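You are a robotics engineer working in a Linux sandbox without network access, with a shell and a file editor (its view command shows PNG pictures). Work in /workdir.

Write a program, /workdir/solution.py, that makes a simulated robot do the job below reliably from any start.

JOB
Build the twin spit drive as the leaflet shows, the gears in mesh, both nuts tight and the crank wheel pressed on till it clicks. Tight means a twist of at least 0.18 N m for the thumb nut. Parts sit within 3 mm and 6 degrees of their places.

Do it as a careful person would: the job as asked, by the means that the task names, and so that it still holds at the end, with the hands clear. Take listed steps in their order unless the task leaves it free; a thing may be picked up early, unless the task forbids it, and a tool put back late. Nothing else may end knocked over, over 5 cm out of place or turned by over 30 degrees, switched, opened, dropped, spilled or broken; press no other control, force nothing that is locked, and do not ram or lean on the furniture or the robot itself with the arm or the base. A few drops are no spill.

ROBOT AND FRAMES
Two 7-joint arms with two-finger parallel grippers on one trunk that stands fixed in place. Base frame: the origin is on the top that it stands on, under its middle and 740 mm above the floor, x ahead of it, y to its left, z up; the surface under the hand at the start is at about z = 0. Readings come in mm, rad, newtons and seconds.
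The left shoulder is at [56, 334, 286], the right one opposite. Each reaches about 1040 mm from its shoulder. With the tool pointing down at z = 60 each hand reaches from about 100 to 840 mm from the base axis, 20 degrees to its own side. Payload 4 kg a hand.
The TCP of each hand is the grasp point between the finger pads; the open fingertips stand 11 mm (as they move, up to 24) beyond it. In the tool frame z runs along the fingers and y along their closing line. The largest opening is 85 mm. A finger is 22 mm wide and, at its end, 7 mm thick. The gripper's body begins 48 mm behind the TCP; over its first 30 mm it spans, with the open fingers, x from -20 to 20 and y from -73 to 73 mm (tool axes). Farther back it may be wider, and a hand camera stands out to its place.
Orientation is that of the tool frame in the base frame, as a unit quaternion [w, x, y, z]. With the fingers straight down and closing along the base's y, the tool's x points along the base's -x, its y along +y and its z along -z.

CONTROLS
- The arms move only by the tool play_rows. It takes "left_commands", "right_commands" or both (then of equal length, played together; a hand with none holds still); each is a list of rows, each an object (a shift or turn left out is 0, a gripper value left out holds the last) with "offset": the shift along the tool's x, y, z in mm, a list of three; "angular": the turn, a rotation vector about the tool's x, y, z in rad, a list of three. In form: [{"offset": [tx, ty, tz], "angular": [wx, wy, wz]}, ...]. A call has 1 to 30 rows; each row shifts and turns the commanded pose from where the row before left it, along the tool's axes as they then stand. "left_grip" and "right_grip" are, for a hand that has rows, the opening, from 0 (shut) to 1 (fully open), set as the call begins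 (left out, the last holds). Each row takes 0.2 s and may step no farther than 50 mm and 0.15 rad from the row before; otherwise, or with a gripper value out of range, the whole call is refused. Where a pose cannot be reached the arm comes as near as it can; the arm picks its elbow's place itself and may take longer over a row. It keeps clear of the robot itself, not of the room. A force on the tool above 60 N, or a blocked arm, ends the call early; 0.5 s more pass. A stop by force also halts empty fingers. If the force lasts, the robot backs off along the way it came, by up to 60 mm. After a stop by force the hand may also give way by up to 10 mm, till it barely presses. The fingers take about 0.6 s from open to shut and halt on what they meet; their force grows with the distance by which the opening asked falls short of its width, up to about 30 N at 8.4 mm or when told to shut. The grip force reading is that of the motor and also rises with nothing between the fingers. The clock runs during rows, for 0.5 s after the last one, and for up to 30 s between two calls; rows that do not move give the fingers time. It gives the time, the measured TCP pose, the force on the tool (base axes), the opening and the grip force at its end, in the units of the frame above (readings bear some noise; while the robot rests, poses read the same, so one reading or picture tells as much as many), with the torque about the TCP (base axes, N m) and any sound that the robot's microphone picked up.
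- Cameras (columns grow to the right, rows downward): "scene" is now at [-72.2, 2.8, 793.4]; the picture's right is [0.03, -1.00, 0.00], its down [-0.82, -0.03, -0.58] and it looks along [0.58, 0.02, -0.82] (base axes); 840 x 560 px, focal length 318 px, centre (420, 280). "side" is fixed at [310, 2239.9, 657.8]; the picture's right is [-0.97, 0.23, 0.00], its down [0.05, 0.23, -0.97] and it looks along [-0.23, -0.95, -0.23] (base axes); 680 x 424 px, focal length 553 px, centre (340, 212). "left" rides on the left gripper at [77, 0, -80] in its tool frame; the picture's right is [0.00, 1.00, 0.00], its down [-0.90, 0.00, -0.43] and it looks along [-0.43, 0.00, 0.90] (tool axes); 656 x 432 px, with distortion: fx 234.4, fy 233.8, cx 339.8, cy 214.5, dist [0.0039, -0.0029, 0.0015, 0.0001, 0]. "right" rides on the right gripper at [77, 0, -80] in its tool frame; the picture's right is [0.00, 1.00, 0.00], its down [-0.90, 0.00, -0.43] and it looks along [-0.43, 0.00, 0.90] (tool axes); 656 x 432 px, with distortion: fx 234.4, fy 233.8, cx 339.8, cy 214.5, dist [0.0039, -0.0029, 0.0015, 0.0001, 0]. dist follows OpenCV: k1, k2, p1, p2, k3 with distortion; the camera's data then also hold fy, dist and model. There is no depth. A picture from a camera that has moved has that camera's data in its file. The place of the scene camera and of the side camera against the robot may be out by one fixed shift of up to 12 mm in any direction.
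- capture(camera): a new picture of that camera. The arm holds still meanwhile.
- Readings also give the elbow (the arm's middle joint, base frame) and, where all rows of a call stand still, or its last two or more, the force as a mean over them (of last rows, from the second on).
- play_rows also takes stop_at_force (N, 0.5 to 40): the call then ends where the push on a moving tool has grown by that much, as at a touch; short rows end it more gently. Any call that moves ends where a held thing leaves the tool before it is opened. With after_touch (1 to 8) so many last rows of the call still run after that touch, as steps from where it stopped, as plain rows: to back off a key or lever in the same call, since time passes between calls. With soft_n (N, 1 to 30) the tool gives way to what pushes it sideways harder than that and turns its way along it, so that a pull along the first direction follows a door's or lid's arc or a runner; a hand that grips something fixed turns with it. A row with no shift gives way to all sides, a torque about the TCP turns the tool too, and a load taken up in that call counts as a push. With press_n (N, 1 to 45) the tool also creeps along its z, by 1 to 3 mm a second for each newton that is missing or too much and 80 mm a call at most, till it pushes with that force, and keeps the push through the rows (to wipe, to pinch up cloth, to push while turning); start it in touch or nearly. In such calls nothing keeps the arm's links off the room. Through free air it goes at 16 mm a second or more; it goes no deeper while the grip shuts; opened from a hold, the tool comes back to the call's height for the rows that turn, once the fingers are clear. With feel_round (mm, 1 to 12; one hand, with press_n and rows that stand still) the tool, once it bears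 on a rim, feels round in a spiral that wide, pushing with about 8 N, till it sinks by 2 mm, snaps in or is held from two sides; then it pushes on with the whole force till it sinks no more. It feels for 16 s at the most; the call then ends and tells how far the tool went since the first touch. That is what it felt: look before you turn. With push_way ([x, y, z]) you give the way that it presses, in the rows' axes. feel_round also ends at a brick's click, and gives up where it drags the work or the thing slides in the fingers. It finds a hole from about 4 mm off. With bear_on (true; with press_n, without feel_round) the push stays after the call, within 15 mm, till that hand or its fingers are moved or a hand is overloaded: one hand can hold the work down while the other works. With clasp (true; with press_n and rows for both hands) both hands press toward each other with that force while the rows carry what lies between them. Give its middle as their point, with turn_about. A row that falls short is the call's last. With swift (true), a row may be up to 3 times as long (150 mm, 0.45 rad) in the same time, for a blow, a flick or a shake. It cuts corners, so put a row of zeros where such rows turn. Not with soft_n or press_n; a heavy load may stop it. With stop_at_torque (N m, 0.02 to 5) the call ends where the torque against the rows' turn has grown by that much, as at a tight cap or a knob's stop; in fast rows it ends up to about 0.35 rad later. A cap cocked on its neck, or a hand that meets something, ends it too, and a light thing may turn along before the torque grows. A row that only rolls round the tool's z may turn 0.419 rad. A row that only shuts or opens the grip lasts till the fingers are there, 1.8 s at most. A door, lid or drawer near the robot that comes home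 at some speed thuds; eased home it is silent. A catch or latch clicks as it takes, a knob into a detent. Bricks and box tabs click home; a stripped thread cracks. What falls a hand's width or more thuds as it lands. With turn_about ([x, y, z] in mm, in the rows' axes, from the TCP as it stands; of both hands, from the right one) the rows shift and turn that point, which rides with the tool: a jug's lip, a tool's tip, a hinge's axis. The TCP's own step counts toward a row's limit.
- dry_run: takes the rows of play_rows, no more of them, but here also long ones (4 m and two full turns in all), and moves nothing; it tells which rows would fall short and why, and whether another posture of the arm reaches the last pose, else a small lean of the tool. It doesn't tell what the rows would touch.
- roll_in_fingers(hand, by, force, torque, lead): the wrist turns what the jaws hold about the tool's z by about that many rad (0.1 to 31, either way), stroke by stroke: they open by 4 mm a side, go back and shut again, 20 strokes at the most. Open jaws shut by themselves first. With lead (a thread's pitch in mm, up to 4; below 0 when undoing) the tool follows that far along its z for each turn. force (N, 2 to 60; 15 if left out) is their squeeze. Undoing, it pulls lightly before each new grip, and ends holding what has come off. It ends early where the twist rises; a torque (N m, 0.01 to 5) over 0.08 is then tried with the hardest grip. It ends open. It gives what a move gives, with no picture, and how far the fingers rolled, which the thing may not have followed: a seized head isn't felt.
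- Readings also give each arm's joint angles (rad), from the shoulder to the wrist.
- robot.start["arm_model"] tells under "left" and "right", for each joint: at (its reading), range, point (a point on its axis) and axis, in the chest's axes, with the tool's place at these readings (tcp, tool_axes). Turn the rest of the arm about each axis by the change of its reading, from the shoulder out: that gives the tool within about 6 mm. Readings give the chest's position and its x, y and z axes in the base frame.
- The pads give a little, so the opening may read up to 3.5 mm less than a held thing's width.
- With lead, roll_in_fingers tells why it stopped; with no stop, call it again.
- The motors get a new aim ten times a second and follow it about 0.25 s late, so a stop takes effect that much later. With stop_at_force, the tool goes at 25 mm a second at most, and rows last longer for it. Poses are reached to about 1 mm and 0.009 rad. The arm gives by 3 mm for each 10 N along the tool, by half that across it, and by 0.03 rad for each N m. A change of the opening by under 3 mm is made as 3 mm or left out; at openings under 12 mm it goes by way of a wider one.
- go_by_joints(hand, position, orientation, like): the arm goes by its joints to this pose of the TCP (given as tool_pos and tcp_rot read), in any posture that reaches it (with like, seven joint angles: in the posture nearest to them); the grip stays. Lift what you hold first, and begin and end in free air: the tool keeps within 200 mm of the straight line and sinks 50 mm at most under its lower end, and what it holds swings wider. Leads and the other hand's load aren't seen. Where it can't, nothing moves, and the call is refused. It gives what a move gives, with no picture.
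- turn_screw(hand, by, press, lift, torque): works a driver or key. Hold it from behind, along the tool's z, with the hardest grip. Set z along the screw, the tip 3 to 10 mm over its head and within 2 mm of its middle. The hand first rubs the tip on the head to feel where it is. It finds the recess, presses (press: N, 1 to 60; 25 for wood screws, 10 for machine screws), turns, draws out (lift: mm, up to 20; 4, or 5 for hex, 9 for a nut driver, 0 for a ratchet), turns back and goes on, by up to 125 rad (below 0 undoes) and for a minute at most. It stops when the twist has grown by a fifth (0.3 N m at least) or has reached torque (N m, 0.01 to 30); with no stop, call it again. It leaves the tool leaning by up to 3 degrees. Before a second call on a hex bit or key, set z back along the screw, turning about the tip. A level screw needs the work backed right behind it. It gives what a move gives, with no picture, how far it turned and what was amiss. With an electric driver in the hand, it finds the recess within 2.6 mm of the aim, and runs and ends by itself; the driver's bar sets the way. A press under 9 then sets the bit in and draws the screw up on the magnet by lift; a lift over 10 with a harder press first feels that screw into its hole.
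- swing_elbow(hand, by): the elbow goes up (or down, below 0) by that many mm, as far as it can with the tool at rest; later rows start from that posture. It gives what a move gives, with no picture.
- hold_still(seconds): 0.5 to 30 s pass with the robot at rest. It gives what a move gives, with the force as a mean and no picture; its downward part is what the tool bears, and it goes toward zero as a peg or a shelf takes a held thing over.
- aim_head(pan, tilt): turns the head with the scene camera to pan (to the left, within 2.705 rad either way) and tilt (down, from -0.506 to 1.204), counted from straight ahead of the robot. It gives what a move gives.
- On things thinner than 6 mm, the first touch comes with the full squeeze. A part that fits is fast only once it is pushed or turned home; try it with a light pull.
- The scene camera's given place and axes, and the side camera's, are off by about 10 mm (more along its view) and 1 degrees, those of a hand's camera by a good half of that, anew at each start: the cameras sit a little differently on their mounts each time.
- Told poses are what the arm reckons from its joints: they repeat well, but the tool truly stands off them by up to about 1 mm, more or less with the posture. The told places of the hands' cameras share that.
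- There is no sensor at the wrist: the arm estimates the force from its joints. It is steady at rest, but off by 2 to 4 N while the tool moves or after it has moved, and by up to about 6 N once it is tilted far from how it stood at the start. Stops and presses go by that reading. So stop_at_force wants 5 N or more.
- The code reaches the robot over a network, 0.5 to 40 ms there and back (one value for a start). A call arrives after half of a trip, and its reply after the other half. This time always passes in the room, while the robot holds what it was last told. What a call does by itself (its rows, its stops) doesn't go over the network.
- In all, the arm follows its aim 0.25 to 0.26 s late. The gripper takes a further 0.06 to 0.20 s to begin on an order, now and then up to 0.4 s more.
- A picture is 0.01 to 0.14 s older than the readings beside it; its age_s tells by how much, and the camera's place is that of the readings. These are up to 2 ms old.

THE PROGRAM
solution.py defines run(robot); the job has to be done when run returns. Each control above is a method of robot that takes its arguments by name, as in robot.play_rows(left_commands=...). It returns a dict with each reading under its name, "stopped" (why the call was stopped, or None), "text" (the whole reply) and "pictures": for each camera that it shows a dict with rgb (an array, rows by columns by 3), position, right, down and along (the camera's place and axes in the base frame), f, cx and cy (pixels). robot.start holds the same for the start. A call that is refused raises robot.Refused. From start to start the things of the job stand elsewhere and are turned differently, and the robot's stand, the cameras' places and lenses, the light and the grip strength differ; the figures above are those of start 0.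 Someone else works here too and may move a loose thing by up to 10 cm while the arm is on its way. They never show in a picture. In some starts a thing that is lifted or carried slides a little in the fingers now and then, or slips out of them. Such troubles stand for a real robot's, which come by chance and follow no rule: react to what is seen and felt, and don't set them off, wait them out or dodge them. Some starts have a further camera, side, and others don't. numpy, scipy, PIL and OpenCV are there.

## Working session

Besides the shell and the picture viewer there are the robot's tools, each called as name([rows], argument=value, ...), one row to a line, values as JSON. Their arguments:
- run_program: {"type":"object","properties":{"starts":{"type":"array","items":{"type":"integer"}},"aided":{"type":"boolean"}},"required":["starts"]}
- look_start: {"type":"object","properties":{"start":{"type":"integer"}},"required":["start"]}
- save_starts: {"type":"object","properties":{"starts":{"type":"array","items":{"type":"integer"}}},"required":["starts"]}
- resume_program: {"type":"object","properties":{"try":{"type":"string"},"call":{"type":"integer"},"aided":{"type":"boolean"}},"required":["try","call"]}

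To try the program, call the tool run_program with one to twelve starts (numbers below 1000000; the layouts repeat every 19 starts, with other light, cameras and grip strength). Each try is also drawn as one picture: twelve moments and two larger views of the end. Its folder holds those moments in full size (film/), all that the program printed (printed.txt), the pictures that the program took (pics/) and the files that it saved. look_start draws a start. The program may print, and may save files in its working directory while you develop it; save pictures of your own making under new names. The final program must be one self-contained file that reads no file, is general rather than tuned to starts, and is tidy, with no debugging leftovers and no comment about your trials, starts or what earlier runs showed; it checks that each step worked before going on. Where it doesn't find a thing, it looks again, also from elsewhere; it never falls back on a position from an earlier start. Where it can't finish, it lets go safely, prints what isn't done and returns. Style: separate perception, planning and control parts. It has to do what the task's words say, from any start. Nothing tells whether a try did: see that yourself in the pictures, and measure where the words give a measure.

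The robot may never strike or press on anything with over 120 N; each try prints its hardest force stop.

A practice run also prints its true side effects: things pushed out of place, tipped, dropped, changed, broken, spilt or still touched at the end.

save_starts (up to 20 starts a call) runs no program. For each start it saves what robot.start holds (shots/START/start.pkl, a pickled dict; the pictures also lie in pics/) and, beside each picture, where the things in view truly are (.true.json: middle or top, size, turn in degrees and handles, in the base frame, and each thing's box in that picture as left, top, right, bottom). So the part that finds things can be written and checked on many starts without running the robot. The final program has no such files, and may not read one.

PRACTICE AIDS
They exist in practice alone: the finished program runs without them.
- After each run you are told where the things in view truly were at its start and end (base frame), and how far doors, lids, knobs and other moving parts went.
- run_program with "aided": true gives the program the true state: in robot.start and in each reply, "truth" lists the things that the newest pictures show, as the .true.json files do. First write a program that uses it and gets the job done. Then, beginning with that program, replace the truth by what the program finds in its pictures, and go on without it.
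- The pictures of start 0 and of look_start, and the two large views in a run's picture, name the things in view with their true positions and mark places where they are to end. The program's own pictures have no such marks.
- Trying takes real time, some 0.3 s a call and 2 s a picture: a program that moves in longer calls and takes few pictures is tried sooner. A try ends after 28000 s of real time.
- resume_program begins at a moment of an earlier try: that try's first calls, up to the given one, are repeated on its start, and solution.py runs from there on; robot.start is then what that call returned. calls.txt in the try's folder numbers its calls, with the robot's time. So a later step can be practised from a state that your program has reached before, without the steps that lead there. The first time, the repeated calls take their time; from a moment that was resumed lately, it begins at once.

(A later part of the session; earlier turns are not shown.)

```bash
cd /workdir; sed -n 200,320p src/30_table.py; cat src/40_kinematics.py src/41_room.py
```

```text
        floors = [level + Z * floor for floor in self.floors(kind, start.p)]
        spins = np.arange(3) * kind.period / 3 if kind.teeth else (-0.03, 0, 0.03) if kind is BRIDGE else (0,)
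        fits = []
        for rank, turns in enumerate(likely_leans(kind, start, tumbled)):
            poses = [Pose(start.p - R @ kind.body, R @ start.R).spun(spin) for R in turns for spin in spins]
            poses = [pose.raised(-pose(kind.shape.corners)[:, 2].min()) for pose in poses]
            searches = [(np.concatenate(floors), 3)] if rank else [(shifts, 1) for shifts in floors]
            if tumbled:
                sunk = [level - Z * ground.room(pose(kind.shape.corners[::3]) + level[:, None], 0)[:, None] for pose in poses]
                searches.append((np.array(sunk), 2))
            for pose in (p for shifts, count in searches for p in rough_poses(views, tints, kind, poses, shifts)[:count]):
                part = self._settled(views, kind, pose)
                score = likeness(views, tints, part)
                fits.append((score * (1 - 0.12 * (part.pose.tilt > 0.1) - 0.3 * ramp(self.misfit(part), 2.5, 6)), score, part))
            if max(fit[0] for fit in fits) > 0.42:
                break
        return max(fits, key=lambda fit: fit[0])[1:]

    def _settled(self, views, kind, pose):
        """A part fitted to the views from a rough pose."""
        give = np.array([2, 2, 1, 0.1, 0.1, 0.1]) * (1 if pose.tilt > 0.01 else np.array([1, 1, 0, 0, 0, 1]))
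        if kind is CRANK:
            pose = best_spin(views, kind, fit_shape(views, kind.rough, pose, give * [1, 1, 1, 1, 1, 0], (3, 2))[0])
        if pose.tilt > 0.01:
            pose = fit_shape(views, kind.shape, pose, give)[0]
        return Thing(kind, self._at_rest(views, Thing(kind, pose)))

    def _at_rest(self, views, part):
        """A part's pose, fitted again as it has to lie: on a level face, and upright or on its side if nearly so."""
        kind, pose, centre = part.kind, part.pose, part.centre
        posed = [axis for axis in (Z, -Z, unit(pose.axis * [1, 1, 0])) if axis @ pose.axis > np.cos(2 / kind.radius ** 0.95)]
        if posed:
            R = turn_onto(pose.axis, posed[0]) @ pose.R
            pose = Pose(centre - R @ kind.body, R)
        lowest = pose(kind.shape.corners)[:, 2].min()
        drop = min((floor - lowest for floor in self.floors(kind, centre, part)), key=abs)
        rests, tilt = abs(drop) < 3.5, 0.0 if posed else 0.05
        return fit_shape(views, kind.shape, pose.raised(drop * rests), [2, 2, 0 if rests else 1.5, tilt, tilt, 0.1],
                         about=Pose(centre))[0]

    def follow(self, view, part):
        """Fits a known loose part to a new view. Returns its likeness, and keeps the old pose if that is poor."""
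        known, tint = part.pose, self.tint(view, part.kind, ignore=part)
        part.pose = rough_poses([view], [tint], part.kind, [known], grid_points(*[np.arange(-4, 5)] * 2, 0))[0]
        if known.tilt > 0.01:
            part.pose = fit_shape([view], part.kind.shape, part.pose, [1, 1, 1, 0.04, 0.04, 0.1])[0]
        part.pose = self._at_rest([view], part)
        score = likeness([view], [tint], part)
        if score < STILL_THERE:
            part.pose = known
        return score

    def follow_plate(self, view, held=()):
        """The plate's pose as a view shows it, which takes out the small error of the arm that holds the camera."""
        pose, score = fit_shape([view.behind(self.parts + list(held))], PLATE.shape, self.plate.pose,
                                [1, 1, 0.7, 0, 0, 0.006], (4, 3, 2, 2))
        return pose if score > 0.2 else self.plate.pose

    def follow_teeth(self, view, held):
        """Brings the turn of the fitted gears up to date."""
        for gear in [part for part in self.parts if part.fitted and part.kind.teeth]:
            views = [view.behind([held] + [part for part in self.parts if part is not gear and part.fitted])]
            start = best_spin(views, gear.kind, gear.pose)
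            pose, score = fit_shape(views, gear.kind.shape, start, [0.7, 0.7, 0, 0, 0, 0.1])
            if score > 0.25:
                gear.pose = gear.pose.spun_like(pose)

    def on_post(self, view, kind, home, highest):
        """The part that a view shows on a pin, stud or shaft, up to some way above its home, and its likeness."""
        tint = self.tint(view, kind, ignore=kind)
        poses = [home.raised(rise) for rise in np.arange(0, highest + 2, 2)]
        parts = [Thing(kind, fit_shape([view], kind.shape, best_spin([view], kind, pose), [0.4, 0.4, 2, 0.02, 0.02, 0.1])[0])
                 for pose in [home] + rough_poses([view], [tint], kind, poses, np.zeros((1, 3)))[:2]]
        return max(((part, likeness([view], [tint], part)) for part in parts), key=lambda entry: entry[1])


def squared_up(kind, held, width):
    """How a part sits once the pads have closed on it: midway between them and parallel to their faces."""
    level = np.clip(held.local([0, 0, fingertip(width) - 5])[2], 0, kind.height)
    R = turn_onto(held.axis, held.axis * [1, 0, 1]) @ held.R
    if kind is BRIDGE:
        R = turn_onto(R[:, 1], Y * np.sign(R[1, 1])) @ R
    return Pose(held(Z * level) * [1, 0, 1] - R[:, 2] * level, R)


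def find_in_hand(view, kind, held, width):
    """Where a part sits in the fingers: as it sat before, or slid, or slid and swung. Returns that with its agreement.
    A sleeve is taken not to have swung, since its lean hardly shows."""
    tool, tint = view.tool, kind.suits(view).astype(np.float32)
    pivot, held = Pose([0, 0, fingertip(width) - 6]), squared_up(kind, held, width)
    slides = grid_points(np.arange(-12, 13), 0, np.arange(-3, 4)) @ tool.R.T
    swing = min(0.1, 4 / kind.radius) * (kind is not SLEEVE)
    before, *swung = [tool @ pivot.nudged([0, 0, 0, 0, step * swing, 0]) @ pivot.inverse() @ held
                      for step in (0, 1, -1, 2, -2, 3, -3, 4, -4)]
    spins = np.arange(3) * kind.period / 3 if kind.teeth else (0,)
    starts = [before]
    for poses, depths in (([before.spun(spin) for spin in spins], (-4, 2, 8, 14, 20)), (swung, (-4, 2, 8))):
        deeper = [pose.shifted(depth * tool.axis) for pose in poses for depth in depths]
        starts += rough_poses([view], [tint], kind, deeper, slides)[:2]
    give = [2, 0.4, 2, 0.01, min(0.06, 0.75 * swing), 0.01 if kind is BRIDGE else 0.1 * bool(kind.period)]
    fits = []
    for start, doubt in zip(starts, (0.0, 0.1, 0.1, 0.2, 0.2)):
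        start = best_spin([view], kind, start) if kind.teeth else start
        axes = np.column_stack([np.cross(tool.R[:, 1], start.axis), tool.R[:, 1], start.axis])
        pose, score = fit_shape([view], kind.shape, start, give, (4, 3, 2, 2), Pose(start(kind.body), axes))
        explained = (score - 0.15) * len(drawn_edges(view, kind.shape, pose)[0])
        slid = norm(pose.spun_like(before)(kind.shape.corners) - before(kind.shape.corners)).max()
        clash = min(0.0, kind.shape.distance(pose.local(tool(finger_points(round(width + 4))))).min())
        fits.append((explained * np.exp(-doubt - (slid / 14) ** 2 - (clash / 4) ** 2), tool.inverse() @ pose, score))
    return max(fits, key=lambda fit: fit[0])[1:]


# ======================================================================================
# Planning: the arms' postures, and the room that they need
# ======================================================================================

class ArmModel:
    """Forward and inverse kinematics of one arm, for many postures at once."""

    def __init__(self, model, chest):
        points = chest(np.array(model["point"] + [model["tcp"]]))
        axes = unit(np.array(model["axis"]) @ chest.R.T)
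        tool = chest.R @ np.array(model["tool_axes"]).T
        for i, angle in enumerate(model["at"]):
            back = turn(-axes[i] * angle)
            points[i + 1:] = (points[i + 1:] - points[i]) @ back.T + points[i]
            axes[i + 1:] = axes[i + 1:] @ back.T
            tool = back @ tool
        self.points, self.axes, self.tool = points, axes, turn(turn_vector(tool))
        self.low, self.high = np.array(model["range"]).T
        self.signs = np.sign(axes[:, 1] + axes[:, 2])
        self.shoulder = np.array([*points[0, :2], points[1, 2]])
        self.upper, self.fore, self.hand = np.diff(points[[1, 3, 5, 7], 2])

    def forward(self, q):
        """The joints' points with the TCP last, the joints' axes, and the tool's axes."""
        q = np.atleast_2d(q)
        R = np.broadcast_to(np.eye(3), (len(q), 3, 3))
        points, axes = [np.broadcast_to(self.points[0], (len(q), 3))], []
        for i in range(7):
            axes.append(R @ self.axes[i])
            R = R @ turn(q[:, i, None] * self.axes[i])
            points.append(points[-1] + R @ (self.points[i + 1] - self.points[i]))
        return np.stack(points, 1), np.stack(axes, 1), R @ self.tool

    def pose(self, q):
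        points, _, R = self.forward(q)
        return Pose(points[0, 7], R[0])

    def settle(self, q, p, R, rounds=6):
        """The postures nearest to q that put the tool at p, R, and which of them do so within range."""
        q = np.array(q, float)
        for left in range(rounds, -1, -1):
            points, axes, tool = self.forward(q)
            error = np.concatenate([(p - points[:, 7]) / 300, turn_vector(R @ tool.transpose(0, 2, 1))], 1)
            if not left:
                return q, (norm(error) < 0.004) & (self.margin(q) > 0)
            J = np.concatenate([np.cross(axes, points[:, 7:] - points[:, :7]) / 300, axes], 2)
            step = (J @ np.linalg.solve(J.transpose(0, 2, 1) @ J + 1e-4 * np.eye(6), error[..., None]))[..., 0]
            q += step / np.maximum(1, np.abs(step).max(1, keepdims=True) / 0.4)

    def margin(self, q):
        return np.minimum(q - self.low, self.high - q).min(-1)

    def room_to_spin(self, q):
        """How far the last joint can turn the tool forward about its z."""
        return self.high[6] - q[6] if self.axes[6] @ self.tool[:, 2] > 0 else q[6] - self.low[6]

    def postures(self, p, R, swivels):
        """All postures for the tool poses p, R with the elbow swung by the swivels from its highest place.
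        Returns them with the number of the pose that each belongs to."""
        which = np.repeat(np.arange(len(p)), len(swivels))
        swivel = np.tile(swivels, len(p))[:, None]
        line = p[which] - self.hand * R[which][:, :, 2] - self.shoulder
        near = norm(line) < self.upper + self.fore - 2
        which, swivel, line = which[near], swivel[near], line[near]
        if not len(which):
            return np.zeros((0, 7)), which
        span, along = norm(line)[:, None], unit(line)
        foot = np.minimum((self.upper ** 2 - self.fore ** 2 + span ** 2) / (2 * span), self.upper - 0.1)
        side = unit(np.cross(Z, along))
        out = np.cos(swivel) * np.cross(along, side) + np.sin(swivel) * side
        elbow = foot * along + np.sqrt(self.upper ** 2 - foot ** 2) * out
        upper, fore = unit(elbow), unit(line - elbow)
        hinge = unit(np.cross(upper, fore))
        bend = np.arccos(np.clip((upper * fore).sum(1), -1, 1))[:, None]
        shoulder = np.stack([np.cross(hinge, upper), hinge, upper], 2)
        wrist = np.stack([np.cross(hinge, fore), hinge, fore], 1) @ R[which] @ self.tool.T
        q = np.concatenate([np.concatenate([a, bend, b], 1)
                            for a in self._ball_angles(shoulder) for b in self._ball_angles(wrist)])
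        q, which = wrap(q * self.signs), np.tile(which, 4)
        fit = self.margin(q) > -0.05
        if not fit.any():
            return np.zeros((0, 7)), which[fit]
        q, ok = self.settle(q[fit], p[which[fit]], R[which[fit]], 4)
        return q[ok], which[fit][ok]

    @staticmethod
    def _ball_angles(R):
        """Both sets of z-y-z angles of rotations."""
        first = np.arctan2(R[:, 1, 2], R[:, 0, 2])
        middle = np.arccos(np.clip(R[:, 2, 2], -1, 1))
        last = np.arctan2(R[:, 2, 1], -R[:, 2, 0])
        return np.stack([first, middle, last], 1), np.stack([first + np.pi, -middle, last + np.pi], 1)


HAND_POINTS = np.concatenate([box_points(low, high, 14) for low, high in (
    ((-20, -64, -78), (20, 64, -50)), ((-38, -42, -160), (38, 42, -78)), ((-44, -44, -330), (44, 44, -160)),
    ((54, -23, -110), (100, 23, -68)), ((-63, -25, -137), (-36, 25, -88)), ((40, -48, -195), (88, 48, -135)))])
HAND_BALLS = np.array([[0, 0, -240, 56], [0, 0, -170, 56], [0, 0, -105, 62], [70, 0, -160, 50], [77, 0, -88, 38],
                       [0, 32, -42, 36], [0, -32, -42, 36], [0, 18, 4, 24], [0, -18, 4, 24]], float)
BALL_EXCESS = 8.0       # by how much two sets of balls overstate the robot's bulk
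HEAD_POST = np.column_stack([np.linspace([-25, 0, 40], [-75, 0, 820], 12), np.full(12, 55)])


def placed(points, p, R):
    """Points of the tool frame, for each of many tool poses."""
    return p[:, None] + points @ R.transpose(0, 2, 1)


def arm_balls(model, q):
    """Balls that cover an arm, as centres with the radius last: those of its base, its links and its hand."""
    points, axes, R = model.forward(q)
    shoulder, elbow, wrist = (points[:, i] for i in (1, 3, 5))
    base = np.linspace(shoulder * [1, 1, 0], shoulder, 5, axis=1)[:, 1:]
    links = np.concatenate([np.linspace(shoulder, elbow, 9, axis=1)[:, 1:], np.linspace(elbow, wrist, 6, axis=1)[:, 1:]], 1)
    bulge = 16 * axes[:, [1] * 4 + [3] * 7 + [5] * 2]
    groups = ((base, [52, 52, 58, 58]), (np.concatenate([links + bulge, links - bulge], 1), 51),
              (placed(HAND_BALLS[:, :3], points[:, 7], R), HAND_BALLS[:, 3]))
    return [np.dstack([centres, np.broadcast_to(radii, centres.shape[:2])]) for centres, radii in groups]


def ball_gaps(balls, others):
    """The least gap between each set of balls and some balls that stand still."""
    gaps = (cdist(others[:, :3], balls[..., :3].reshape(-1, 3)) - others[:, 3:]).min(0)
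    return (gaps.reshape(balls.shape[:2]) - balls[..., 3]).min(1)


class ArmSpace:
    """Where one arm may go while the other stands still."""
    SWIVELS = np.array([0, -0.4, 0.4, -0.9, 0.9])

    def __init__(self, model, joints, other_balls, heights, leaflet, shunned=()):
        """shunned: postures from which the work has gone wrong before."""
        self.model, self.joints, self.heights, self.leaflet = model, np.array(joints, float), heights, leaflet
        self.fixed, self.shunned = np.concatenate([other_balls, HEAD_POST]), shunned

    def arm_room(self, q):
        """How far the arm stays from the leaflet, the table, the rest of the robot and itself."""
        base, links, hand = arm_balls(self.model, q)
        own = np.concatenate([base, links[:, 1:6:2]], 1)
        to_self = (norm(hand[:, :, None, :3] - own[:, None, :, :3]) - hand[..., 3:] - own[:, None, :, 3]).min((1, 2))
        gaps = [np.minimum(ball_gaps(np.concatenate([links, hand], 1), self.fixed), to_self) + BALL_EXCESS,
                links[..., 0].min(1) + 170, (links[..., 2] - links[..., 3]).min(1) - CLUTTER_TOP]
        if self.leaflet is None:
            outer = np.concatenate([links[:, 2:13], links[:, 15:]], 1)
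            gaps.append((outer[..., 2] - outer[..., 3]).min(1) - LEAFLET_SHEET[2, 2])
        else:
            gaps.append((leaflet_distance(self.leaflet, links[..., :3]) - links[..., 3]).min(1))
        return np.min(gaps, 0)

    def travel_room(self, q, carried):
        """The room of the arm, and of the hand and what it carries above all that stands on the table."""
        points, _, R = self.model.forward(q)
        moved = placed(np.concatenate([HAND_POINTS[::3], carried]), points[:, 7], R)
        above = np.minimum(self.heights.room(moved, 22) - 8, moved[..., 2].min(1) - CLUTTER_TOP)
        return np.minimum(self.arm_room(q), above)

    def strain(self, q):
        """How awkward postures are: near a limit, stretched out, low in the elbow or near other things."""
        room, margin = self.arm_room(q), self.model.margin(q)
        cost = (3 * ramp(margin, 0.4, 0.1) + 3 * ramp(np.abs(q[:, 3]), 0.7, 0.2) + 2 * ramp(np.abs(q[:, 5]), 0.4, 0.1)
                + 3 * ramp(room, 45, 8) + (700 - self.model.forward(q)[0][:, 3, 2]) / 250)
        return np.where((room > 8) & (margin > 0.06), cost, np.inf)

    def best_postures(self, p, R, rise):
        """For tool poses that are reached by a straight move from p + rise: the posture there, and its cost."""
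        joints, costs = np.zeros((len(p), 7)), np.full(len(p), np.inf)
        q, which = self.model.postures(p, R, self.SWIVELS)
        if len(q):
            above, ok = self.model.settle(q, (p + rise)[which], R[which], 4)
            change, halfway = np.abs(above - self.joints), self.model.forward((above + self.joints) / 2)[0][:, 7]
            detour = norm(halfway - ((p + rise)[which] + self.model.pose(self.joints).p) / 2)
            cost = np.maximum(self.strain(q), self.strain(above)) + 0.3 * change.max(1) + 0.15 * change[:, :6].sum(1)
            cost += 2.5 * ramp(detour, 150, 550)
            cost += sum(4 * ramp(np.abs(above - posture).max(1), 0.6, 0.2) for posture in self.shunned)
            cost[~ok | (np.abs(above - q).max(1) > 0.9)] = np.inf
            for i in np.argsort(-cost):
                joints[which[i]], costs[which[i]] = above[i], cost[i]
        return joints, costs

    def route(self, goal, carried, seed=0):
        """Postures that lead to the goal by straight moves of the joints, or None."""
        ends = np.array([self.joints, goal])
        slack = min(0.0, self.travel_room(ends, carried).min() - 1)
        if not seed and self._passable(*ends, carried, slack):
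            return [goal]
        points, _, R = self.model.forward(ends)
        nodes, chance = [ends], np.random.default_rng(seed)
        for lift in (0, 40, 100, 180, 260):
            raised, _ = self.model.settle(ends, points[:, 7] + lift * Z, R)
            nodes.append(np.linspace(*raised, 5)[(lift == 0):5 - (lift == 0)])
        nodes.append(np.concatenate(nodes)[chance.integers(0, 25, 400)] + chance.normal(0, 0.45, (400, 7)))
        nodes = np.concatenate(nodes)
        points, _, R = self.model.forward(nodes)
        levels, tilts = points[:, 7, 2], np.arccos(np.clip(-R[:, 2, 2], -1, 1))
        usable = (self.model.margin(nodes) > 0.08) & (self.travel_room(nodes, carried) > slack)
        usable &= (levels < levels[:2].max() + 300) & (tilts < tilts[:2].max() + 0.6) & (chance.random(len(nodes)) > 0.15 * seed)
        usable[:2] = True
        nodes = nodes[usable][:110]
        lengths = np.abs(nodes[:, None] - nodes).max(2) + 0.1 * norm(nodes[:, None] - nodes) + 0.3
        lengths[0, 1] = lengths[1, 0] = 0
        checked = set()
        for _ in range(600):
            before = dijkstra(lengths, indices=1, return_predecessors=True)[1]
            path = [0]
            while path[-1] not in (1, -9999):
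                path.append(before[path[-1]])
            if path[-1] != 1:
                return None
            for a, b in itertools.pairwise(path):
                if (a, b) not in checked and not self._passable(nodes[a], nodes[b], carried, slack):
                    lengths[a, b] = lengths[b, a] = 0
                    break
                checked.add((a, b))
            else:
                return list(nodes[path[1:]])
        return None

    def inland_route(self, goal, carried, centre):
        """A route that bends toward the leaflet as far as a given centre, and so away from the table's edge.
        None if there is no need or no room for it."""
        halfway, inward = (self.joints + goal) / 2, self.leaflet.R[:, 1]
        start, middle, end = map(self.model.pose, (self.joints, halfway, goal))
        bend = min((centre - middle.p) @ inward, 0.45 * start.gap(end)[0])
        stop = middle.shifted(bend * inward).at_height(max(start.p[2], end.p[2]))
        (posture,), (reached,) = self.model.settle([halfway], stop.p, stop.R)
        legs = itertools.pairwise((self.joints, posture, goal))
        return [posture, goal] if bend > 40 and reached and all(self._passable(*leg, carried, 0) for leg in legs) else None

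    def _passable(self, a, b, carried, slack):
        q = np.linspace(a, b, int(norm(b - a) / 0.07) + 3)
        tcp = self.model.forward(q)[0][:, 7]
        strays = norm(tcp - np.linspace(tcp[0], tcp[-1], len(q))).max() > 160
        sinks = tcp[:, 2].min() < tcp[[0, -1], 2].min() - 35
        return not strays and not sinks and self.travel_room(q, carried).min() > slack
```

```bash
cd /workdir; cat src/42_plans.py src/43_steps.py
```

```text
# ======================================================================================
# Planning: grips, places and views
# ======================================================================================

SPINS = np.linspace(0, 2 * np.pi, 24, endpoint=False)
PITCHES = np.radians([0, 12, -12, 24, -24, 36, -36, 45, 55, 65])
STEEP_PITCHES = tuple(np.radians([70, 80, 90]))
CARRY_HEIGHT = 88.0
SHOVE = 40.0


@dataclass(eq=False)
class Grip:
    """A way to hold a part: the tool's pose in the part's frame, before any spin about the part's axis."""
    tool: Pose
    width: float
    cost: float = 0.0

    @property
    def pitch(self):
        return np.pi - self.tool.tilt


@dataclass
class Approach:
    """A tool pose, and the place and posture from which a straight move leads to it."""
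    hand: str
    tool: Pose
    hover: Pose
    joints: np.ndarray
    opening: float
    cost: float
    grip: Grip = None


def unhindered(kind, grips):
    """The grips in which nothing but the pads comes near the part."""
    return [grip for grip in grips if kind.shape.distance(
        grip.tool(np.concatenate([HAND_POINTS, finger_points(round(grip.width + 8))]))).min() > 1.0]


@functools.cache
def fitting_grips(kind):
    """The grips in which a part can be set on its seat. Its axis crosses the pads' ends, or with a steep pitch their sides.
    A pitch that lowers the camera costs more, since the camera judges distances badly from there."""
    found, tip = [], fingertip(kind.width)
    for pitch, (rank, level), side in itertools.product(PITCHES, enumerate(kind.grip_levels), (-6, 0, 4)):
        crossing = level + (11 + side) * abs(np.sin(pitch))
        contact = min(kind.waists[0].high - max(crossing, 0), (11 - side) / max(abs(np.sin(pitch)), 1e-6))
        if contact > 5.5 and abs(pitch) >= (0.3, 0.0, 0.7)[np.sign(side) + 1]:
            R = pointing_down(0.0, pitch)
            found.append(Grip(Pose(Z * crossing - R @ [side * np.sign(pitch), 0, tip], R), kind.width,
                              1.5 * abs(pitch) + 4 * ramp(pitch, -0.3, -0.7) + 0.4 * rank + 1.5 * ramp(contact, 11, 5)))
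    for pitch, (rank, level) in itertools.product(STEEP_PITCHES * (kind is not BRIDGE), enumerate(kind.grip_levels[:2])):
        R = pointing_down(0.0, pitch)
        found.append(Grip(Pose(Z * level - R @ [-11, 0, tip - 4], R), kind.width, 1.5 * pitch + 0.4 * rank + 1))
    return unhindered(kind, found)


@functools.cache
def moving_grips(kind):
    """Grips on each of a part's waists from all sides, to move it or turn it over. The bridge is taken off its middle."""
    if kind is BRIDGE:
        return [Grip(grip.tool.shifted(X * along), grip.width, grip.cost + abs(along) / 20)
                for grip in fitting_grips(kind) for along in (0, -40, 40)]
    found = []
    for waist, pitch, side, depth in itertools.product(kind.waists, SPINS, (-10, -5, 0, 5, 10), (1.5, 4.5, 9)):
        R, tip = pointing_down(0.0, pitch), fingertip(waist.width)
        tool = Pose(Z * (waist.low + waist.high) / 2 - R @ [side, 0, tip - depth], R)
        line = tool.local(np.arange(waist.low + 0.25, waist.high, 0.5)[:, None] * Z)
        contact = 0.5 * ((np.abs(line[:, 0]) < 11) & (line[:, 2] < tip)).sum()
        if contact > 5.5:
            found.append(Grip(tool, waist.width, 2 * ramp(contact, 12, 5) + 0.08 * abs(side) + ramp(depth, 9, 0)))
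    return unhindered(kind, found)


def cheapest(approaches):
    return min(filter(None, approaches), key=lambda approach: approach.cost, default=None)


def other(hand):
    return HANDS[1 - HANDS.index(hand)]


def way_out(R):
    """The steepest way up that lies in the plane of the pads, for one or more sets of tool axes."""
    return unit(Z - R[..., 1] * R[..., 2, 1:2])


def wiggle(kind, tool, held, reach):
    """Tool poses that take a held part round two small circles, twist it to and fro, and bring it back."""
    centre = (tool @ held).p
    twist = 0.11 * kind.period * reach if kind.teeth else reach / 110 * (kind is BRIDGE)
    turns = [(reach * heading(angle), turn(Z * twist * np.sin(1.5 * angle))) for angle in np.arange(24) * np.pi / 6]
    return [Pose(centre + shift + R @ (tool.p - centre), R @ tool.R) for shift, R in turns] + [tool] * 4


def stacked(poses):
    return np.array([pose.p for pose in poses]), np.array([pose.R for pose in poses])


class Planner:
    """Chooses hands, grips and views for the table as it is known. One arm works while the other rests."""

    def __init__(self, models, table, joints):
        """joints(hand) gives an arm's present posture."""
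        self.models, self.table, self.joints, self.rests = models, table, joints, {}
        self.shunned = []

    def space(self, hand, heights, other_joints=None):
        balls = arm_balls(self.models[other(hand)], self.rest(other(hand)) if other_joints is None else other_joints)
        return ArmSpace(self.models[hand], self.joints(hand), np.concatenate(balls, 1)[0], heights, self.table.leaflet,
                        [approach.joints for approach in self.shunned if approach.hand == hand])

    def rest(self, hand):
        """A posture high up and out to the arm's own side."""
        if hand not in self.rests:
            model = self.models[hand]
            place = np.array([330, 560 * np.sign(model.shoulder[1]), 370])
            space = ArmSpace(model, self.joints(hand), np.zeros((0, 4)), None, None)
            p, R = stacked([Pose(place, pointing_down(yaw)) for yaw in SPINS])
            joints, costs = space.best_postures(p, R, 0 * p)
            self.rests[hand] = joints[costs.argmin()]
        return self.rests[hand]

    def route(self, hand, goal, carried, laden, seed):
        """Postures that lead to a goal. A load is kept over the middle of the work if may be, so that a fall does not lose it."""
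        space = self.space(hand, self.table.heights(), self.joints(other(hand)))
        inland = laden and not seed and space.inland_route(goal, carried, self.table.plate.pose.p)
        return inland or space.route(goal, carried, seed)

    def _rate(self, hand, heights, tools, width, openings, lowest):
        """Approaches for tool poses at which the fingers work at that width and open wider on the way.
        lowest: the height of the lowest point of the fingers or of their load at each pose."""
        p, R = stacked(tools)
        ways = way_out(R)
        costs, chosen = np.full(len(p), np.inf), np.zeros(len(p))
        level = np.flatnonzero(ways[:, 2] > 0.88)
        for extra, opening in zip((0.0, 1.2), openings):
            cost = np.full(len(p), np.inf)
            cost[level] = extra + self._finger_cost(heights, p[level], R[level], ways[level], width, opening)
            costs, chosen = np.minimum(costs, cost), np.where(cost < costs, opening, chosen)
        fit = np.flatnonzero(np.isfinite(costs))
        rise = ways * (np.maximum(CARRY_HEIGHT - lowest, 35) / ways[:, 2].clip(0.5))[:, None]
        for share in (0, 0.5, 1):
            room = heights.room(placed(HAND_POINTS, p[fit] + share * rise[fit], R[fit]), 10)
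            costs[fit] += 1.5 * ramp(room, 14, 4)
            fit = fit[room > 4]
        joints, strain = self.space(hand, heights).best_postures(p[fit], R[fit], rise[fit])
        approaches = [None] * len(p)
        for i, q, more in zip(fit, joints, strain):
            if np.isfinite(more):
                approaches[i] = Approach(hand, tools[i], tools[i].shifted(rise[i]), q, chosen[i], costs[i] + more)
        return approaches

    @staticmethod
    def _finger_cost(heights, p, R, ways, width, opening):
        points = np.concatenate([finger_points(round(w)) for w in (width, opening)])
        points = placed(points[points[:, 2] > -30], p, R)
        sweeps = (0,) if ways[:, 2].min(initial=1) > 0.999 else (0, 12, 28)
        tight, near, wide = (np.min([heights.room(points + s * ways[:, None], margin) for s in sweeps], 0)
                             for margin in (1, 3, 6))
        return np.where(tight > 1.2, 3.0 * (near < 1.2) + 1.0 * (wide < 1.2), np.inf)

    def _with_grips(self, hand, heights, kind, grips, poses, gaps):
        """For each grip that has one, the best approach to a part in any of the poses.
        gaps: by how much the fingers may stand wider than the part on their way."""
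        best, feet = {}, [pose(kind.shape.corners)[:, 2].min() - 4 for pose in poses]
        for width in sorted({grip.width for grip in grips}):
            tries = [(grip, pose @ grip.tool, foot) for grip in grips if grip.width == width for pose, foot in zip(poses, feet)
                     if pose.R[2] @ grip.tool.axis < -0.33 and abs(pose.R[2] @ grip.tool.R[:, 1]) < 0.47]
            if not tries:
                continue
            tried, tools, lowest = zip(*tries)
            found = self._rate(hand, heights, tools, width, [width + gap for gap in gaps], np.array(lowest))
            for approach, grip in zip(found, tried):
                if approach:
                    approach.grip = grip
                    approach.cost += 1.5 * (np.pi - approach.tool.tilt) + 4 * abs(approach.tool.R[2, 1])
                    best[grip] = cheapest([best.get(grip), approach])
        return best

    def _pickups(self, hand, heights, thing, grips):
        kind = thing.kind
        faces = [thing.pose] + [thing.pose @ kind.flip] * (kind.reversible and thing.pose.tilt > 1.0)
        poses = [pose for face in faces for pose in all_turns(face, np.pi * (kind is BRIDGE))]
        return list(self._with_grips(hand, heights, kind, grips, poses, (18, 10)).values())

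    def _onward(self, heights, kind, pickups, goals):
        """The pickup from which a part is best set down in one of the goal poses, at the cost of both, or None."""
        found = []
        for hand in HANDS:
            own = {pickup.grip: pickup for pickup in pickups if pickup.hand == hand}
            for grip, setdown in self._with_grips(hand, heights, kind, own, goals, (12, 7)).items():
                found.append(replace(own[grip], cost=own[grip].cost + grip.cost + setdown.cost))
        return cheapest(found)

    def place(self, load, held, goals):
        """The best way to set a load, held so, down in one of the goal poses, or None."""
        grip = Grip(held.inverse(), load.width)
        return self._with_grips(load.hand, self.table.heights(), load.kind, [grip], goals, (12, 7)).get(grip)

    def pick(self, thing, seats, instead_of=None):
        """The best grip on a part from which it can be set on one of the seats, or None."""
        heights, best = self.table.heights(instead_of or thing), None
        for flattest, steepest in ((-1.0, 0.01), (0.01, 0.45), (0.45, np.pi)):
            grips = [grip for grip in fitting_grips(thing.kind) if flattest < grip.pitch <= steepest
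                     and (best is None or grip.cost + 1.5 * grip.pitch < best.cost)]
            pickups = [pickup for hand in HANDS for pickup in self._pickups(hand, heights, thing, grips)]
            best = cheapest([best, self._onward(heights, thing.kind, pickups, seats)])
        return best

    def restage(self, thing, seats):
        """A grip on a part, and poses on a free place to leave it in: such that it can be brought to a seat from there,
        or else, for one that lies overturned, less far overturned."""
        kind, heights, pickups = thing.kind, self.table.heights(thing), []
        for hand in HANDS:
            found = sorted(self._pickups(hand, heights, thing, moving_grips(kind)), key=lambda a: a.cost + a.grip.cost)
            alike = Counter()
            for pickup in found:
                key = (pickup.grip.width, *np.round(pickup.grip.tool.axis, 2))
                alike[key] += 1
                pickups += [pickup] * (alike[key] <= 3)
        places = free_places(self.table, kind, thing)[:5] if pickups else []
        moves = [(self._onward(heights, kind, pickups, poses), poses)
                 for place in places for poses in resting_poses(heights, kind, place)]
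        moves = [(0.5 * approach.cost + 4 * poses[0].tilt, approach, poses) for approach, poses in moves if approach]
        least, best = np.inf, None
        for cost, approach, poses in sorted(moves, key=lambda move: move[0]):
            onward = cost + 4 < least and self.pick(Thing(kind, poses[0]).righted(), seats, thing)
            if onward and cost + onward.cost < least:
                least, best = cost + onward.cost, (approach, poses)
        if best:
            return best
        for tilt in [np.pi / 2] * (thing.pose.tilt > 1.8) + [thing.pose.tilt] * (thing.pose.tilt > 1.1):
            for place in (place for place in places if norm(place - thing.centre) > 50):
                poses = tipped(heights, kind, place, (tilt, -tilt), SPINS)
                approach = self._onward(heights, kind, pickups, poses)
                if approach:
                    return approach, poses
        return None, None

    def shove(self, thing):
        """A push with shut fingers that brings a part to where it has more room: the approach and the push, or None."""
        around, corners, found = self.table.heights(thing), thing.corners[::2], []
        for bearing in SPINS:
            way = heading(bearing)
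            steps = np.arange(5, SHOVE + 1, 5)[:, None, None] * way
            if around.room(corners + steps, 0).min() < -2.5:
                continue
            crowding = sum(around.room(corners + steps[-1], margin) < -2.5 for margin in (6, 14, 24))
            for quarter, pitch in itertools.product(range(4), (0.0, 0.4)):
                R = pointing_down(bearing + quarter * np.pi / 2, pitch)
                fingers = finger_points(0) @ R.T
                tips = fingers[fingers[:, 2] < fingers[:, 2].min() + 16]
                behind = ((thing.centre - corners) @ way).max() + (tips @ way).max() + 4
                place = thing.centre - behind * way - tips.mean(0)
                place[2] += 2.5 - around.room(place + fingers + steps - steps[0], 3).min()
                if (place + tips)[:, 2].min() < thing.centre[2] + 2:
                    found.append((Pose(place, R), steps[-1, 0], 3 * crowding + 3 * pitch))
        if not found:
            return None, None
        tools, pushes, costs = zip(*found)
        lowest = np.array([tool.p[2] - 30 for tool in tools])
        plans = [(approach.cost + cost, approach, push) for hand in HANDS for approach, push, cost
                 in zip(self._rate(hand, self.table.heights(), tools, 0, (0,), lowest), pushes, costs) if approach]
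        return min(plans, key=lambda plan: plan[0], default=(0, None, None))[1:]

    def touch(self, tools, opening, part):
        """The best of several tool poses for working on a part with empty fingers at that opening, or None."""
        heights = self.table.heights(part)
        lowest = np.array([tool.p[2] - 45 for tool in tools])
        return cheapest(a for hand in HANDS for a in self._rate(hand, heights, tools, opening, (opening,), lowest))

    def look(self, cameras, points, distances, used=()):
        """Where one of the hands' cameras sees most of the points, from another side than the used places.
        cameras: a view by each of those hands."""
        heights, centre, best = self.table.heights(), (points.min(0) + points.max(0)) / 2, None
        tools, costs = [], []
        for yaw, pitch, aside, far in itertools.product(
                SPINS[::2], (0, 0.3, -0.3, -0.6, 0.6), (0, -0.4, 0.4), distances):
            R = pointing_down(yaw, pitch)
            aim = R @ unit([-0.1, aside, 1])
            tools.append(Pose(centre - far * aim - R @ CAMERA_MOUNT.p, R))
            alike = [ramp(norm(aim - unit(centre - eye)), 0.55, 0.15) for eye in used]
            costs.append(4 * (1 + aim[2]) + 0.5 * abs(pitch) + 2.5 * np.log(far / distances[0]) + 4 * sum(alike))
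        p, R = stacked(tools)
        hand_points = placed(np.concatenate([HAND_POINTS[::3], finger_points(85)[::9]]), p, R)
        free = np.flatnonzero((heights.room(hand_points, 22) > 20) & (hand_points[..., 2].min(1) > CARRY_HEIGHT))
        for hand, camera in cameras.items():
            cost = np.array([costs[i] + 20 * (1 - camera.would_show(tools[i], points).mean()) for i in free])
            order = np.argsort(cost)[:200]
            chosen = free[order]
            joints, strain = self.space(hand, heights).best_postures(p[chosen], R[chosen], 0 * p[chosen])
            for i, q, total in zip(chosen, joints, cost[order] + strain):
                if np.isfinite(total) and (best is None or total < best.cost):
                    best = Approach(hand, tools[i], tools[i], q, 85.0, total)
        return best


# ======================================================================================
# Planning: the leaflet's steps
# ======================================================================================

@dataclass(eq=False)
class Seat:
    """A place on the plate, and the kind of part that goes there."""
    kind: Kind
    spot: tuple
    foot: float             # the height of the part's foot once it is home
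    entry: float            # the top of the pin, stud or shaft that it goes onto
    rest: float             # how far above its home it comes to rest, before it is screwed or pressed on


SEATS = [Seat(kind, spot, *heights) for kind, spots, *heights in (
    (DRIVE_GEAR, [DRIVE_PIN], PLATE_TOP + 0.5, PIN_TOP, 0.0),
    (SPIT_GEAR, SPIT_PINS, PLATE_TOP + 0.8, PIN_TOP, 0.0),
    (IDLER, IDLER_PINS, PLATE_TOP, PIN_TOP, 0.0),
    (SLEEVE, STUDS, PLATE_TOP, STUD_TOP, 0.0),
    (BRIDGE, [DRIVE_PIN], 40.3, SHAFT_TOP, 0.0),
    (NUT, STUDS, 48.0, STUD_TOP, 8.0),
    (CRANK, [DRIVE_PIN], 53.0, SHAFT_TOP, 1.3)) for spot in spots]


def meshed(gear, kind, place):
    """The pose at a place in which a gear of that kind meshes with a given gear."""
    bearing = azimuth(place - gear.pose.p)
    phase = gear.kind.teeth * (bearing - gear.pose.yaw)
    return Pose(place, turn(Z * (bearing + np.pi - (np.pi - phase) / kind.teeth)))


def home_pose(table, seat, plate):
    """A part's pose on its seat, and the turn after which it fits again, which is 0 if any turn does.
    A spit gear is turned so that the idler will find room between its teeth and those of the drive gear."""
    kind, pose = seat.kind, plate @ Pose([*seat.spot, seat.foot])
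    if kind not in (SPIT_GEAR, IDLER):
        return pose, np.pi * (kind is BRIDGE)
    gears = [part for part in table.parts if part.fitted and part.kind.teeth]
    if kind is SPIT_GEAR:
        pin = min((plate([*pin, PLATE_TOP]) for pin in IDLER_PINS), key=lambda pin: norm(pin - pose.p))
        gears = [Thing(IDLER, meshed(gear, IDLER, pin)) for gear in gears if gear.kind is DRIVE_GEAR]
    turns = [meshed(gear, kind, pose.p) for gear in gears if 35 < norm(gear.pose.p - pose.p) < 55] or [pose]
    return turns[0].spun(wrap(turns[-1].yaw - turns[0].yaw, kind.period) / 2), kind.period


def all_turns(pose, period=0.0):
    return [pose.spun(angle) for angle in (np.arange(0, 2 * np.pi - 0.01, period) if period else SPINS)]


def free_places(table, kind, without=None):
    """Bare places between the plate and the boards where a part can be set down and taken again; the nearest first."""
    corners = np.concatenate([thing.corners for thing in [table.plate] + table.boards])
    grid = TopMap(corners.min(0)[:2], corners.max(0)[:2], 10, 0)
    heights, points, places = table.heights(without), grid.points[grid.within(corners) > 0], []
    points[:, 2] = heights.under(points, 0)
    rim = points[:, None] + min(kind.radius + 6, 40) * heading(SPINS)
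    level = (heights.under(rim, 0).min(1) == points[:, 2]) & (points[:, 2] <= BOARD_TOP)
    for margin in (40, 28, 18):
        bare = points[level & (heights.under(points, min(round(kind.radius) + margin, 80)) == points[:, 2])]
        for point in sorted(bare, key=lambda point: norm(point - table.plate.pose.p)):
            if all(norm(point - place) > 60 for place in places):
                places.append(point)
    return places


def tipped(heights, kind, place, tilts, yaws):
    """The poses in which a part, tipped by one of the tilts and turned by one of the yaws, has room on a place."""
    poses = [Pose(-turn(Y * tilt) @ kind.body, turn(Y * tilt)) for tilt in tilts]
    poses = [Pose(place).spun(yaw) @ pose.raised(-pose(kind.shape.corners)[:, 2].min()) for pose in poses for yaw in yaws]
    return [pose for pose in poses if heights.room(pose(kind.shape.corners), 4) > -1]


def resting_poses(heights, kind, place):
    """Groups of poses in which a part may be left at a place: upright; a sleeve also on its side;
    a wheel also leaning to either side, from where it falls back onto its foot."""
    groups = [([0.0], SPINS)]
    if kind is SLEEVE:
        groups += [((np.pi / 2, -np.pi / 2), (yaw, yaw + np.pi)) for yaw in SPINS[:12:3]]
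    elif kind is not BRIDGE:
        groups += [((tilt, -tilt), SPINS) for tilt in (0.4, 0.75, 1.0)]
    return filter(None, (tipped(heights, kind, place, *group) for group in groups))
```

```bash
cd /workdir; cat src/50_rig.py src/51_arms.py
```

```text
# ======================================================================================
# Control: the robot's motions
# ======================================================================================

class Failure(Exception):
    """The job can't be finished."""


class Mishap(Exception):
    """Something went otherwise than planned; the step may be tried again."""


class Refusal(Mishap):
    """The robot can't go where it was meant to; it stands safely where it is."""


class Rig:
    """The robot's controls, with its latest readings."""

    def __init__(self, robot):
        self.robot, self.readings, self.sounds = robot, dict(robot.start), ""
        chest = Pose(robot.start["chest position"], np.transpose(robot.start["chest axes"])).rigid()
        self.models = {hand: ArmModel(robot.start["arm_model"][hand], chest) for hand in HANDS}
        self.lenses = {camera: Lens() for camera in robot.start["pictures"]}
        self.first_views = {camera: self._view(camera, picture) for camera, picture in robot.start["pictures"].items()}

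    def call(self, control, **arguments):
        try:
            reply = getattr(self.robot, control)(**arguments)
        except self.robot.Refused as refusal:
            raise Refusal(f"{control} was refused: {refusal}") from refusal
        self.readings.update(reply)
        self.sounds += str(reply.get("heard") or "")
        return reply

    def tool(self, hand):
        w, x, y, z = self.readings[f"{hand}_tcp_rot"]
        return Pose(self.readings[f"{hand}_tool_pos"], Rotation.from_quat([x, y, z, w]).as_matrix())

    def joints(self, hand):
        return np.array(self.readings[f"{hand}_joint angles"])

    def opening(self, hand):
        return self.readings[f"{hand}_grip_width"]

    def twist(self, hand):
        """The torque against a turn of the tool about its z."""
        return -float(self.tool(hand).axis @ self.readings[f"{hand}_moment"])

    def _view(self, camera, picture):
        return View(picture, self.lenses[camera], self.opening(camera) if camera in HANDS else None)

    def look(self, camera):
        return self._view(camera, self.call("capture", camera=camera)["pictures"][camera])

    def swing(self, hand, joints, tool=None):
        """Goes to a posture by the joints; tool is the exact pose wanted there."""
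        tool = tool or self.models[hand].pose(joints)
        x, y, z, w = Rotation.from_matrix(tool.R).as_quat().tolist()
        reply = self.call("go_by_joints", hand=hand, position=tool.p.tolist(), orientation=[w, x, y, z], like=joints.tolist())
        if reply["stopped"]:
            raise Mishap(f"the {hand} arm was stopped on its way: {reply['stopped']}")

    def glide(self, hand, *stops, step=25.0, opening=None, **options):
        """Moves the tool in straight lines through the stops. Returns the last reply."""
        path = [self.tool(hand)]
        for stop in stops:
            distance, angle = path[-1].gap(stop)
            count = int(max(distance / step, angle / 0.12)) + 1
            path += [path[-1].towards(stop, (k + 1) / count) for k in range(count)]
        steps = [a.inverse() @ b for a, b in itertools.pairwise(path)]
        rows = [{"offset": s.p.tolist(), "angular": turn_vector(s.R).tolist()} for s in steps]
        rows += [{}] * (not options or not rows)
        if opening is not None:
            options[f"{hand}_grip"] = float(np.clip(opening / FULL_OPENING, 0, 1))
        for first in range(0, len(rows), 30):
            reply = self.call("play_rows", **{f"{hand}_commands": rows[first:first + 30]}, **options)
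            if reply["stopped"]:
                break
        return reply

    def grip(self, hand, opening):
        self.glide(hand, opening=opening)

    def spin(self, hand, angle):
        """Turns the tool about its z, and lets it come to rest."""
        count = int(abs(angle) / 0.2) + 1
        self.call("play_rows", **{f"{hand}_commands": [{"angular": [0, 0, float(angle) / count]}] * count + [{}]})


@dataclass
class Load:
    """A part in the fingers: its pose in the tool's frame, and the approach by which it was taken."""
    kind: Kind
    held: Pose
    pickup: Approach

    @property
    def hand(self):
        return self.pickup.hand

    @property
    def width(self):
        return self.pickup.grip.width


class Arms:
    """Moves one arm at a time along planned routes, and keeps track of what it holds."""

    def __init__(self, rig, table):
        self.rig, self.table, self.planner = rig, table, Planner(rig.models, table, rig.joints)
        self.load, self.latest = None, None

    def holds(self, hand):
        return self.load is not None and self.load.hand == hand

    def carried(self, hand):
        """Points of the fingers and of their load, in the tool's frame."""
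        points = finger_points(round(self.rig.opening(hand)))[::9]
        if self.holds(hand):
            points = np.concatenate([points, self.load.held(self.load.kind.shape.corners[::5])])
        return points

    @property
    def held_part(self):
        return Thing(self.load.kind, self.rig.tool(self.load.hand) @ self.load.held)

    def check_load(self):
        """Raises a mishap if the fingers have lost their load."""
        if self.load and self.rig.opening(self.load.hand) < self.load.width - 5:
            self.drop("has slipped out of the fingers")

    def drop(self, why):
        kind, self.table.last_known[self.load.kind] = self.load.kind, self.held_part.centre
        self.load = None
        raise Mishap(f"the {kind.name} {why}")

    def reach(self, approach, opening=None):
        """Brings a hand to the start of an approach, after the other has made way."""
        self.latest = approach
        self.park(other(approach.hand))
        self.rise(approach.hand)
        if opening is not None and abs(self.rig.opening(approach.hand) - opening) > 2:
            self.rig.grip(approach.hand, opening)
        self.travel(approach.hand, approach.joints, approach.hover)

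    def shun_latest(self):
        """Makes the planner prefer other ways to the one that was taken last."""
        self.planner.shunned += filter(None, [self.latest])
        self.latest = None

    def park(self, hand):
        rest = self.planner.rest(hand)
        if np.abs(self.rig.joints(hand) - rest).max() > 0.25:
            self.rise(hand)
            self.travel(hand, rest)

    def rise(self, hand):
        """Lifts the hand, in the plane of its pads, till the fingers and their load are above all the work."""
        tool = self.rig.tool(hand)
        missing = CARRY_HEIGHT - tool(self.carried(hand))[:, 2].min()
        if missing > 8:
            way = way_out(tool.R)
            self.glide(hand, tool.shifted(way * min(missing, 20)), tool.shifted(way * missing / way[2]), step=15)

    def travel(self, hand, joints, tool=None):
        """Goes to a posture by a planned route, or by another if the robot refuses that."""
        for seed in range(5):
            route = self.planner.route(hand, joints, self.carried(hand), self.holds(hand), seed)
            if route and all(self._swing(hand, posture, tool if posture is route[-1] else None) for posture in route):
                return
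        raise Refusal(f"the {hand} arm finds no way")

    def _swing(self, hand, joints, tool, halvings=2):
        """Goes along one leg of a route, in shorter pieces if the robot refuses it whole. Returns whether it got there."""
        try:
            self.rig.swing(hand, joints, tool)
        except Refusal:
            middle = (self.rig.joints(hand) + joints) / 2
            return halvings and self._swing(hand, middle, None, halvings - 1) and self._swing(hand, joints, tool, halvings - 1)
        finally:
            self.check_load()
        return True

    def glide(self, hand, *stops, **options):
        reply = self.rig.glide(hand, *stops, **options)
        self.check_load()
        return reply

    def lower(self, hand, *stops, beyond=0.0, step=4.0):
        """Moves through the stops, and some way down beyond the last, till the tool meets something.
        Returns how far above the last stop it then is."""
        self.glide(hand, *stops[:-1], stops[-1].raised(-beyond), step=step, stop_at_force=8)
        return self.rig.tool(hand).p[2] - stops[-1].p[2]

    def press(self, hand, force, *stops):
        """Pushes straight down with a force, while the tool goes through the stops or else stands still."""
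        tool = self.rig.tool(hand)
        return self.glide(hand, *(stops or [tool] * 6), press_n=force, push_way=(-Z @ tool.R).tolist())


class Scout:
    """Takes the pictures that the table is read from."""

    def __init__(self, rig, table, arms):
        self.rig, self.table, self.arms = rig, table, arms
        self.cameras = {hand: rig.first_views[hand] for hand in HANDS}

    def view_of(self, points, distances, earlier=(), hands=HANDS):
        """A hand's view of some points from another side than the earlier ones, or None."""
        cameras = {hand: self.cameras[hand] for hand in hands}
        approach = self.arms.planner.look(cameras, points, distances, [view.pose.p for view in earlier])
        if approach is None:
            return None
        try:
            self.arms.reach(approach, FULL_OPENING)
        except Mishap as mishap:
            print(f"A view is left out: {mishap}.")
            self.arms.shun_latest()
            return None
        return self.rig.look(approach.hand)

    def views_of(self, points, distances, count, earlier=(), hands=HANDS):
        views = list(earlier)
        for _ in range(count):
            views += filter(None, [self.view_of(points, distances, views, hands)])
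        return views

    def get_bearings(self):
        """Finds the plate, the boards and the leaflet, and calibrates the hands' cameras on the bare plate."""
        views = list(self.rig.first_views.values())
        for view in self._wider_views():
            views += filter(None, [view])
            if self.table.spot(views):
                break
        else:
            raise Failure("the plate, the two boards and the leaflet were not all found")
        for hand in HANDS:
            self._calibrate(hand)

    def _wider_views(self):
        """Nothing at first; then views past the plate, where the leaflet may stand, and at last of all the table."""
        yield None
        spots = [[x, y, 0] for x in (500, 250) for y in (0, 350, -350)]
        if self.table.plate and len(self.table.boards) == 2:
            aside = 230 * np.cross(Z, unit(self.table.boards[0].pose.p - self.table.boards[1].pose.p))
            spots = [self.table.plate.pose.p + aside, self.table.plate.pose.p - aside] + spots
        for number, spot in enumerate(np.array(spots, float)):
            yield self.view_of(box_corners(spot - [200, 200, 0], spot + 200), (450, 550))
            if number == 1:
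                for hand in HANDS:
                    self.arms.park(hand)
                yield self.rig.look("scene")

    def _calibrate(self, hand):
        views = []
        for count in (2, 1, 1, 1):
            views = self.views_of(self.table.plate.pose(PLATE_OUTLINE.corners[::4]), (190, 230, 280), count, views, [hand])
            pose, score = calibrate(views[::-1][:3], self.table.plate.pose) if views else (None, 0.0)
            if score > 0.5:
                self.table.plate.pose = pose
                return
        raise Failure(f"the {hand} hand's camera does not make out the plate")

    def survey_boards(self):
        """Finds the parts on and about the boards."""
        for board in sorted(self.table.boards, key=lambda board: board.pose.p[1]):
            points = board.pose(box_points((-165, -125, 15), (165, 125, 15), 40))
            views = self.views_of(points, (250, 290, 340), 3)
            if views:
                read = read_board(views, board.pose)
                board.kind, board.pose = read.kind, read.pose
            for kind in BOARD_PARTS[board.kind]:
                self.table.last_known[kind] = board.pose.p
                self.table.find(views, kind, board.pose(box_corners((-175, -135, 0), (175, 135, 10))))

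    def seek(self, kind):
        """Looks for the parts of a kind that are not where they were: round the last known place, then farther
        and farther off, and then once more between those places."""
        centre = self.table.last_known.get(kind, self.table.plate.pose.p) * [1, 1, 0]
        rings = ((0, 24), (210, 4), (420, 2), (100, 8), (320, 3))
        half = 150 + 100 * (kind is BRIDGE)
        for far, spot in ((far, centre + far * heading(angle)) for far, step in rings for angle in SPINS[::step]):
            points, views = spot + box_points((-half, -half, 15), (half, half, 15), 50), []
            for count in (2, 1)[:1 if far else 2] if spot[0] > -50 and norm(spot) < 1000 else ():
                views = self.views_of(points, (260, 300, 360), count, views)
                self.table.review(views, points)
                for part in self.table.find(views, kind, points, tumbled=True):
                    self._look_closer(part, views)
                if not self.table.missing(kind):
                    return
        raise Failure(f"the {kind.name} was not found")

    def _look_closer(self, part, views):
        """Finds a part anew with one more view, from near by and from another side."""
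        reach = part.kind.radius + 25
        views = self.views_of(part.corners[::4], (170, 210, 260), 1, views)
        self.table.parts.remove(part)
        self.table.find(views, part.kind, box_corners(part.centre - reach, part.centre + reach), tumbled=True)
```

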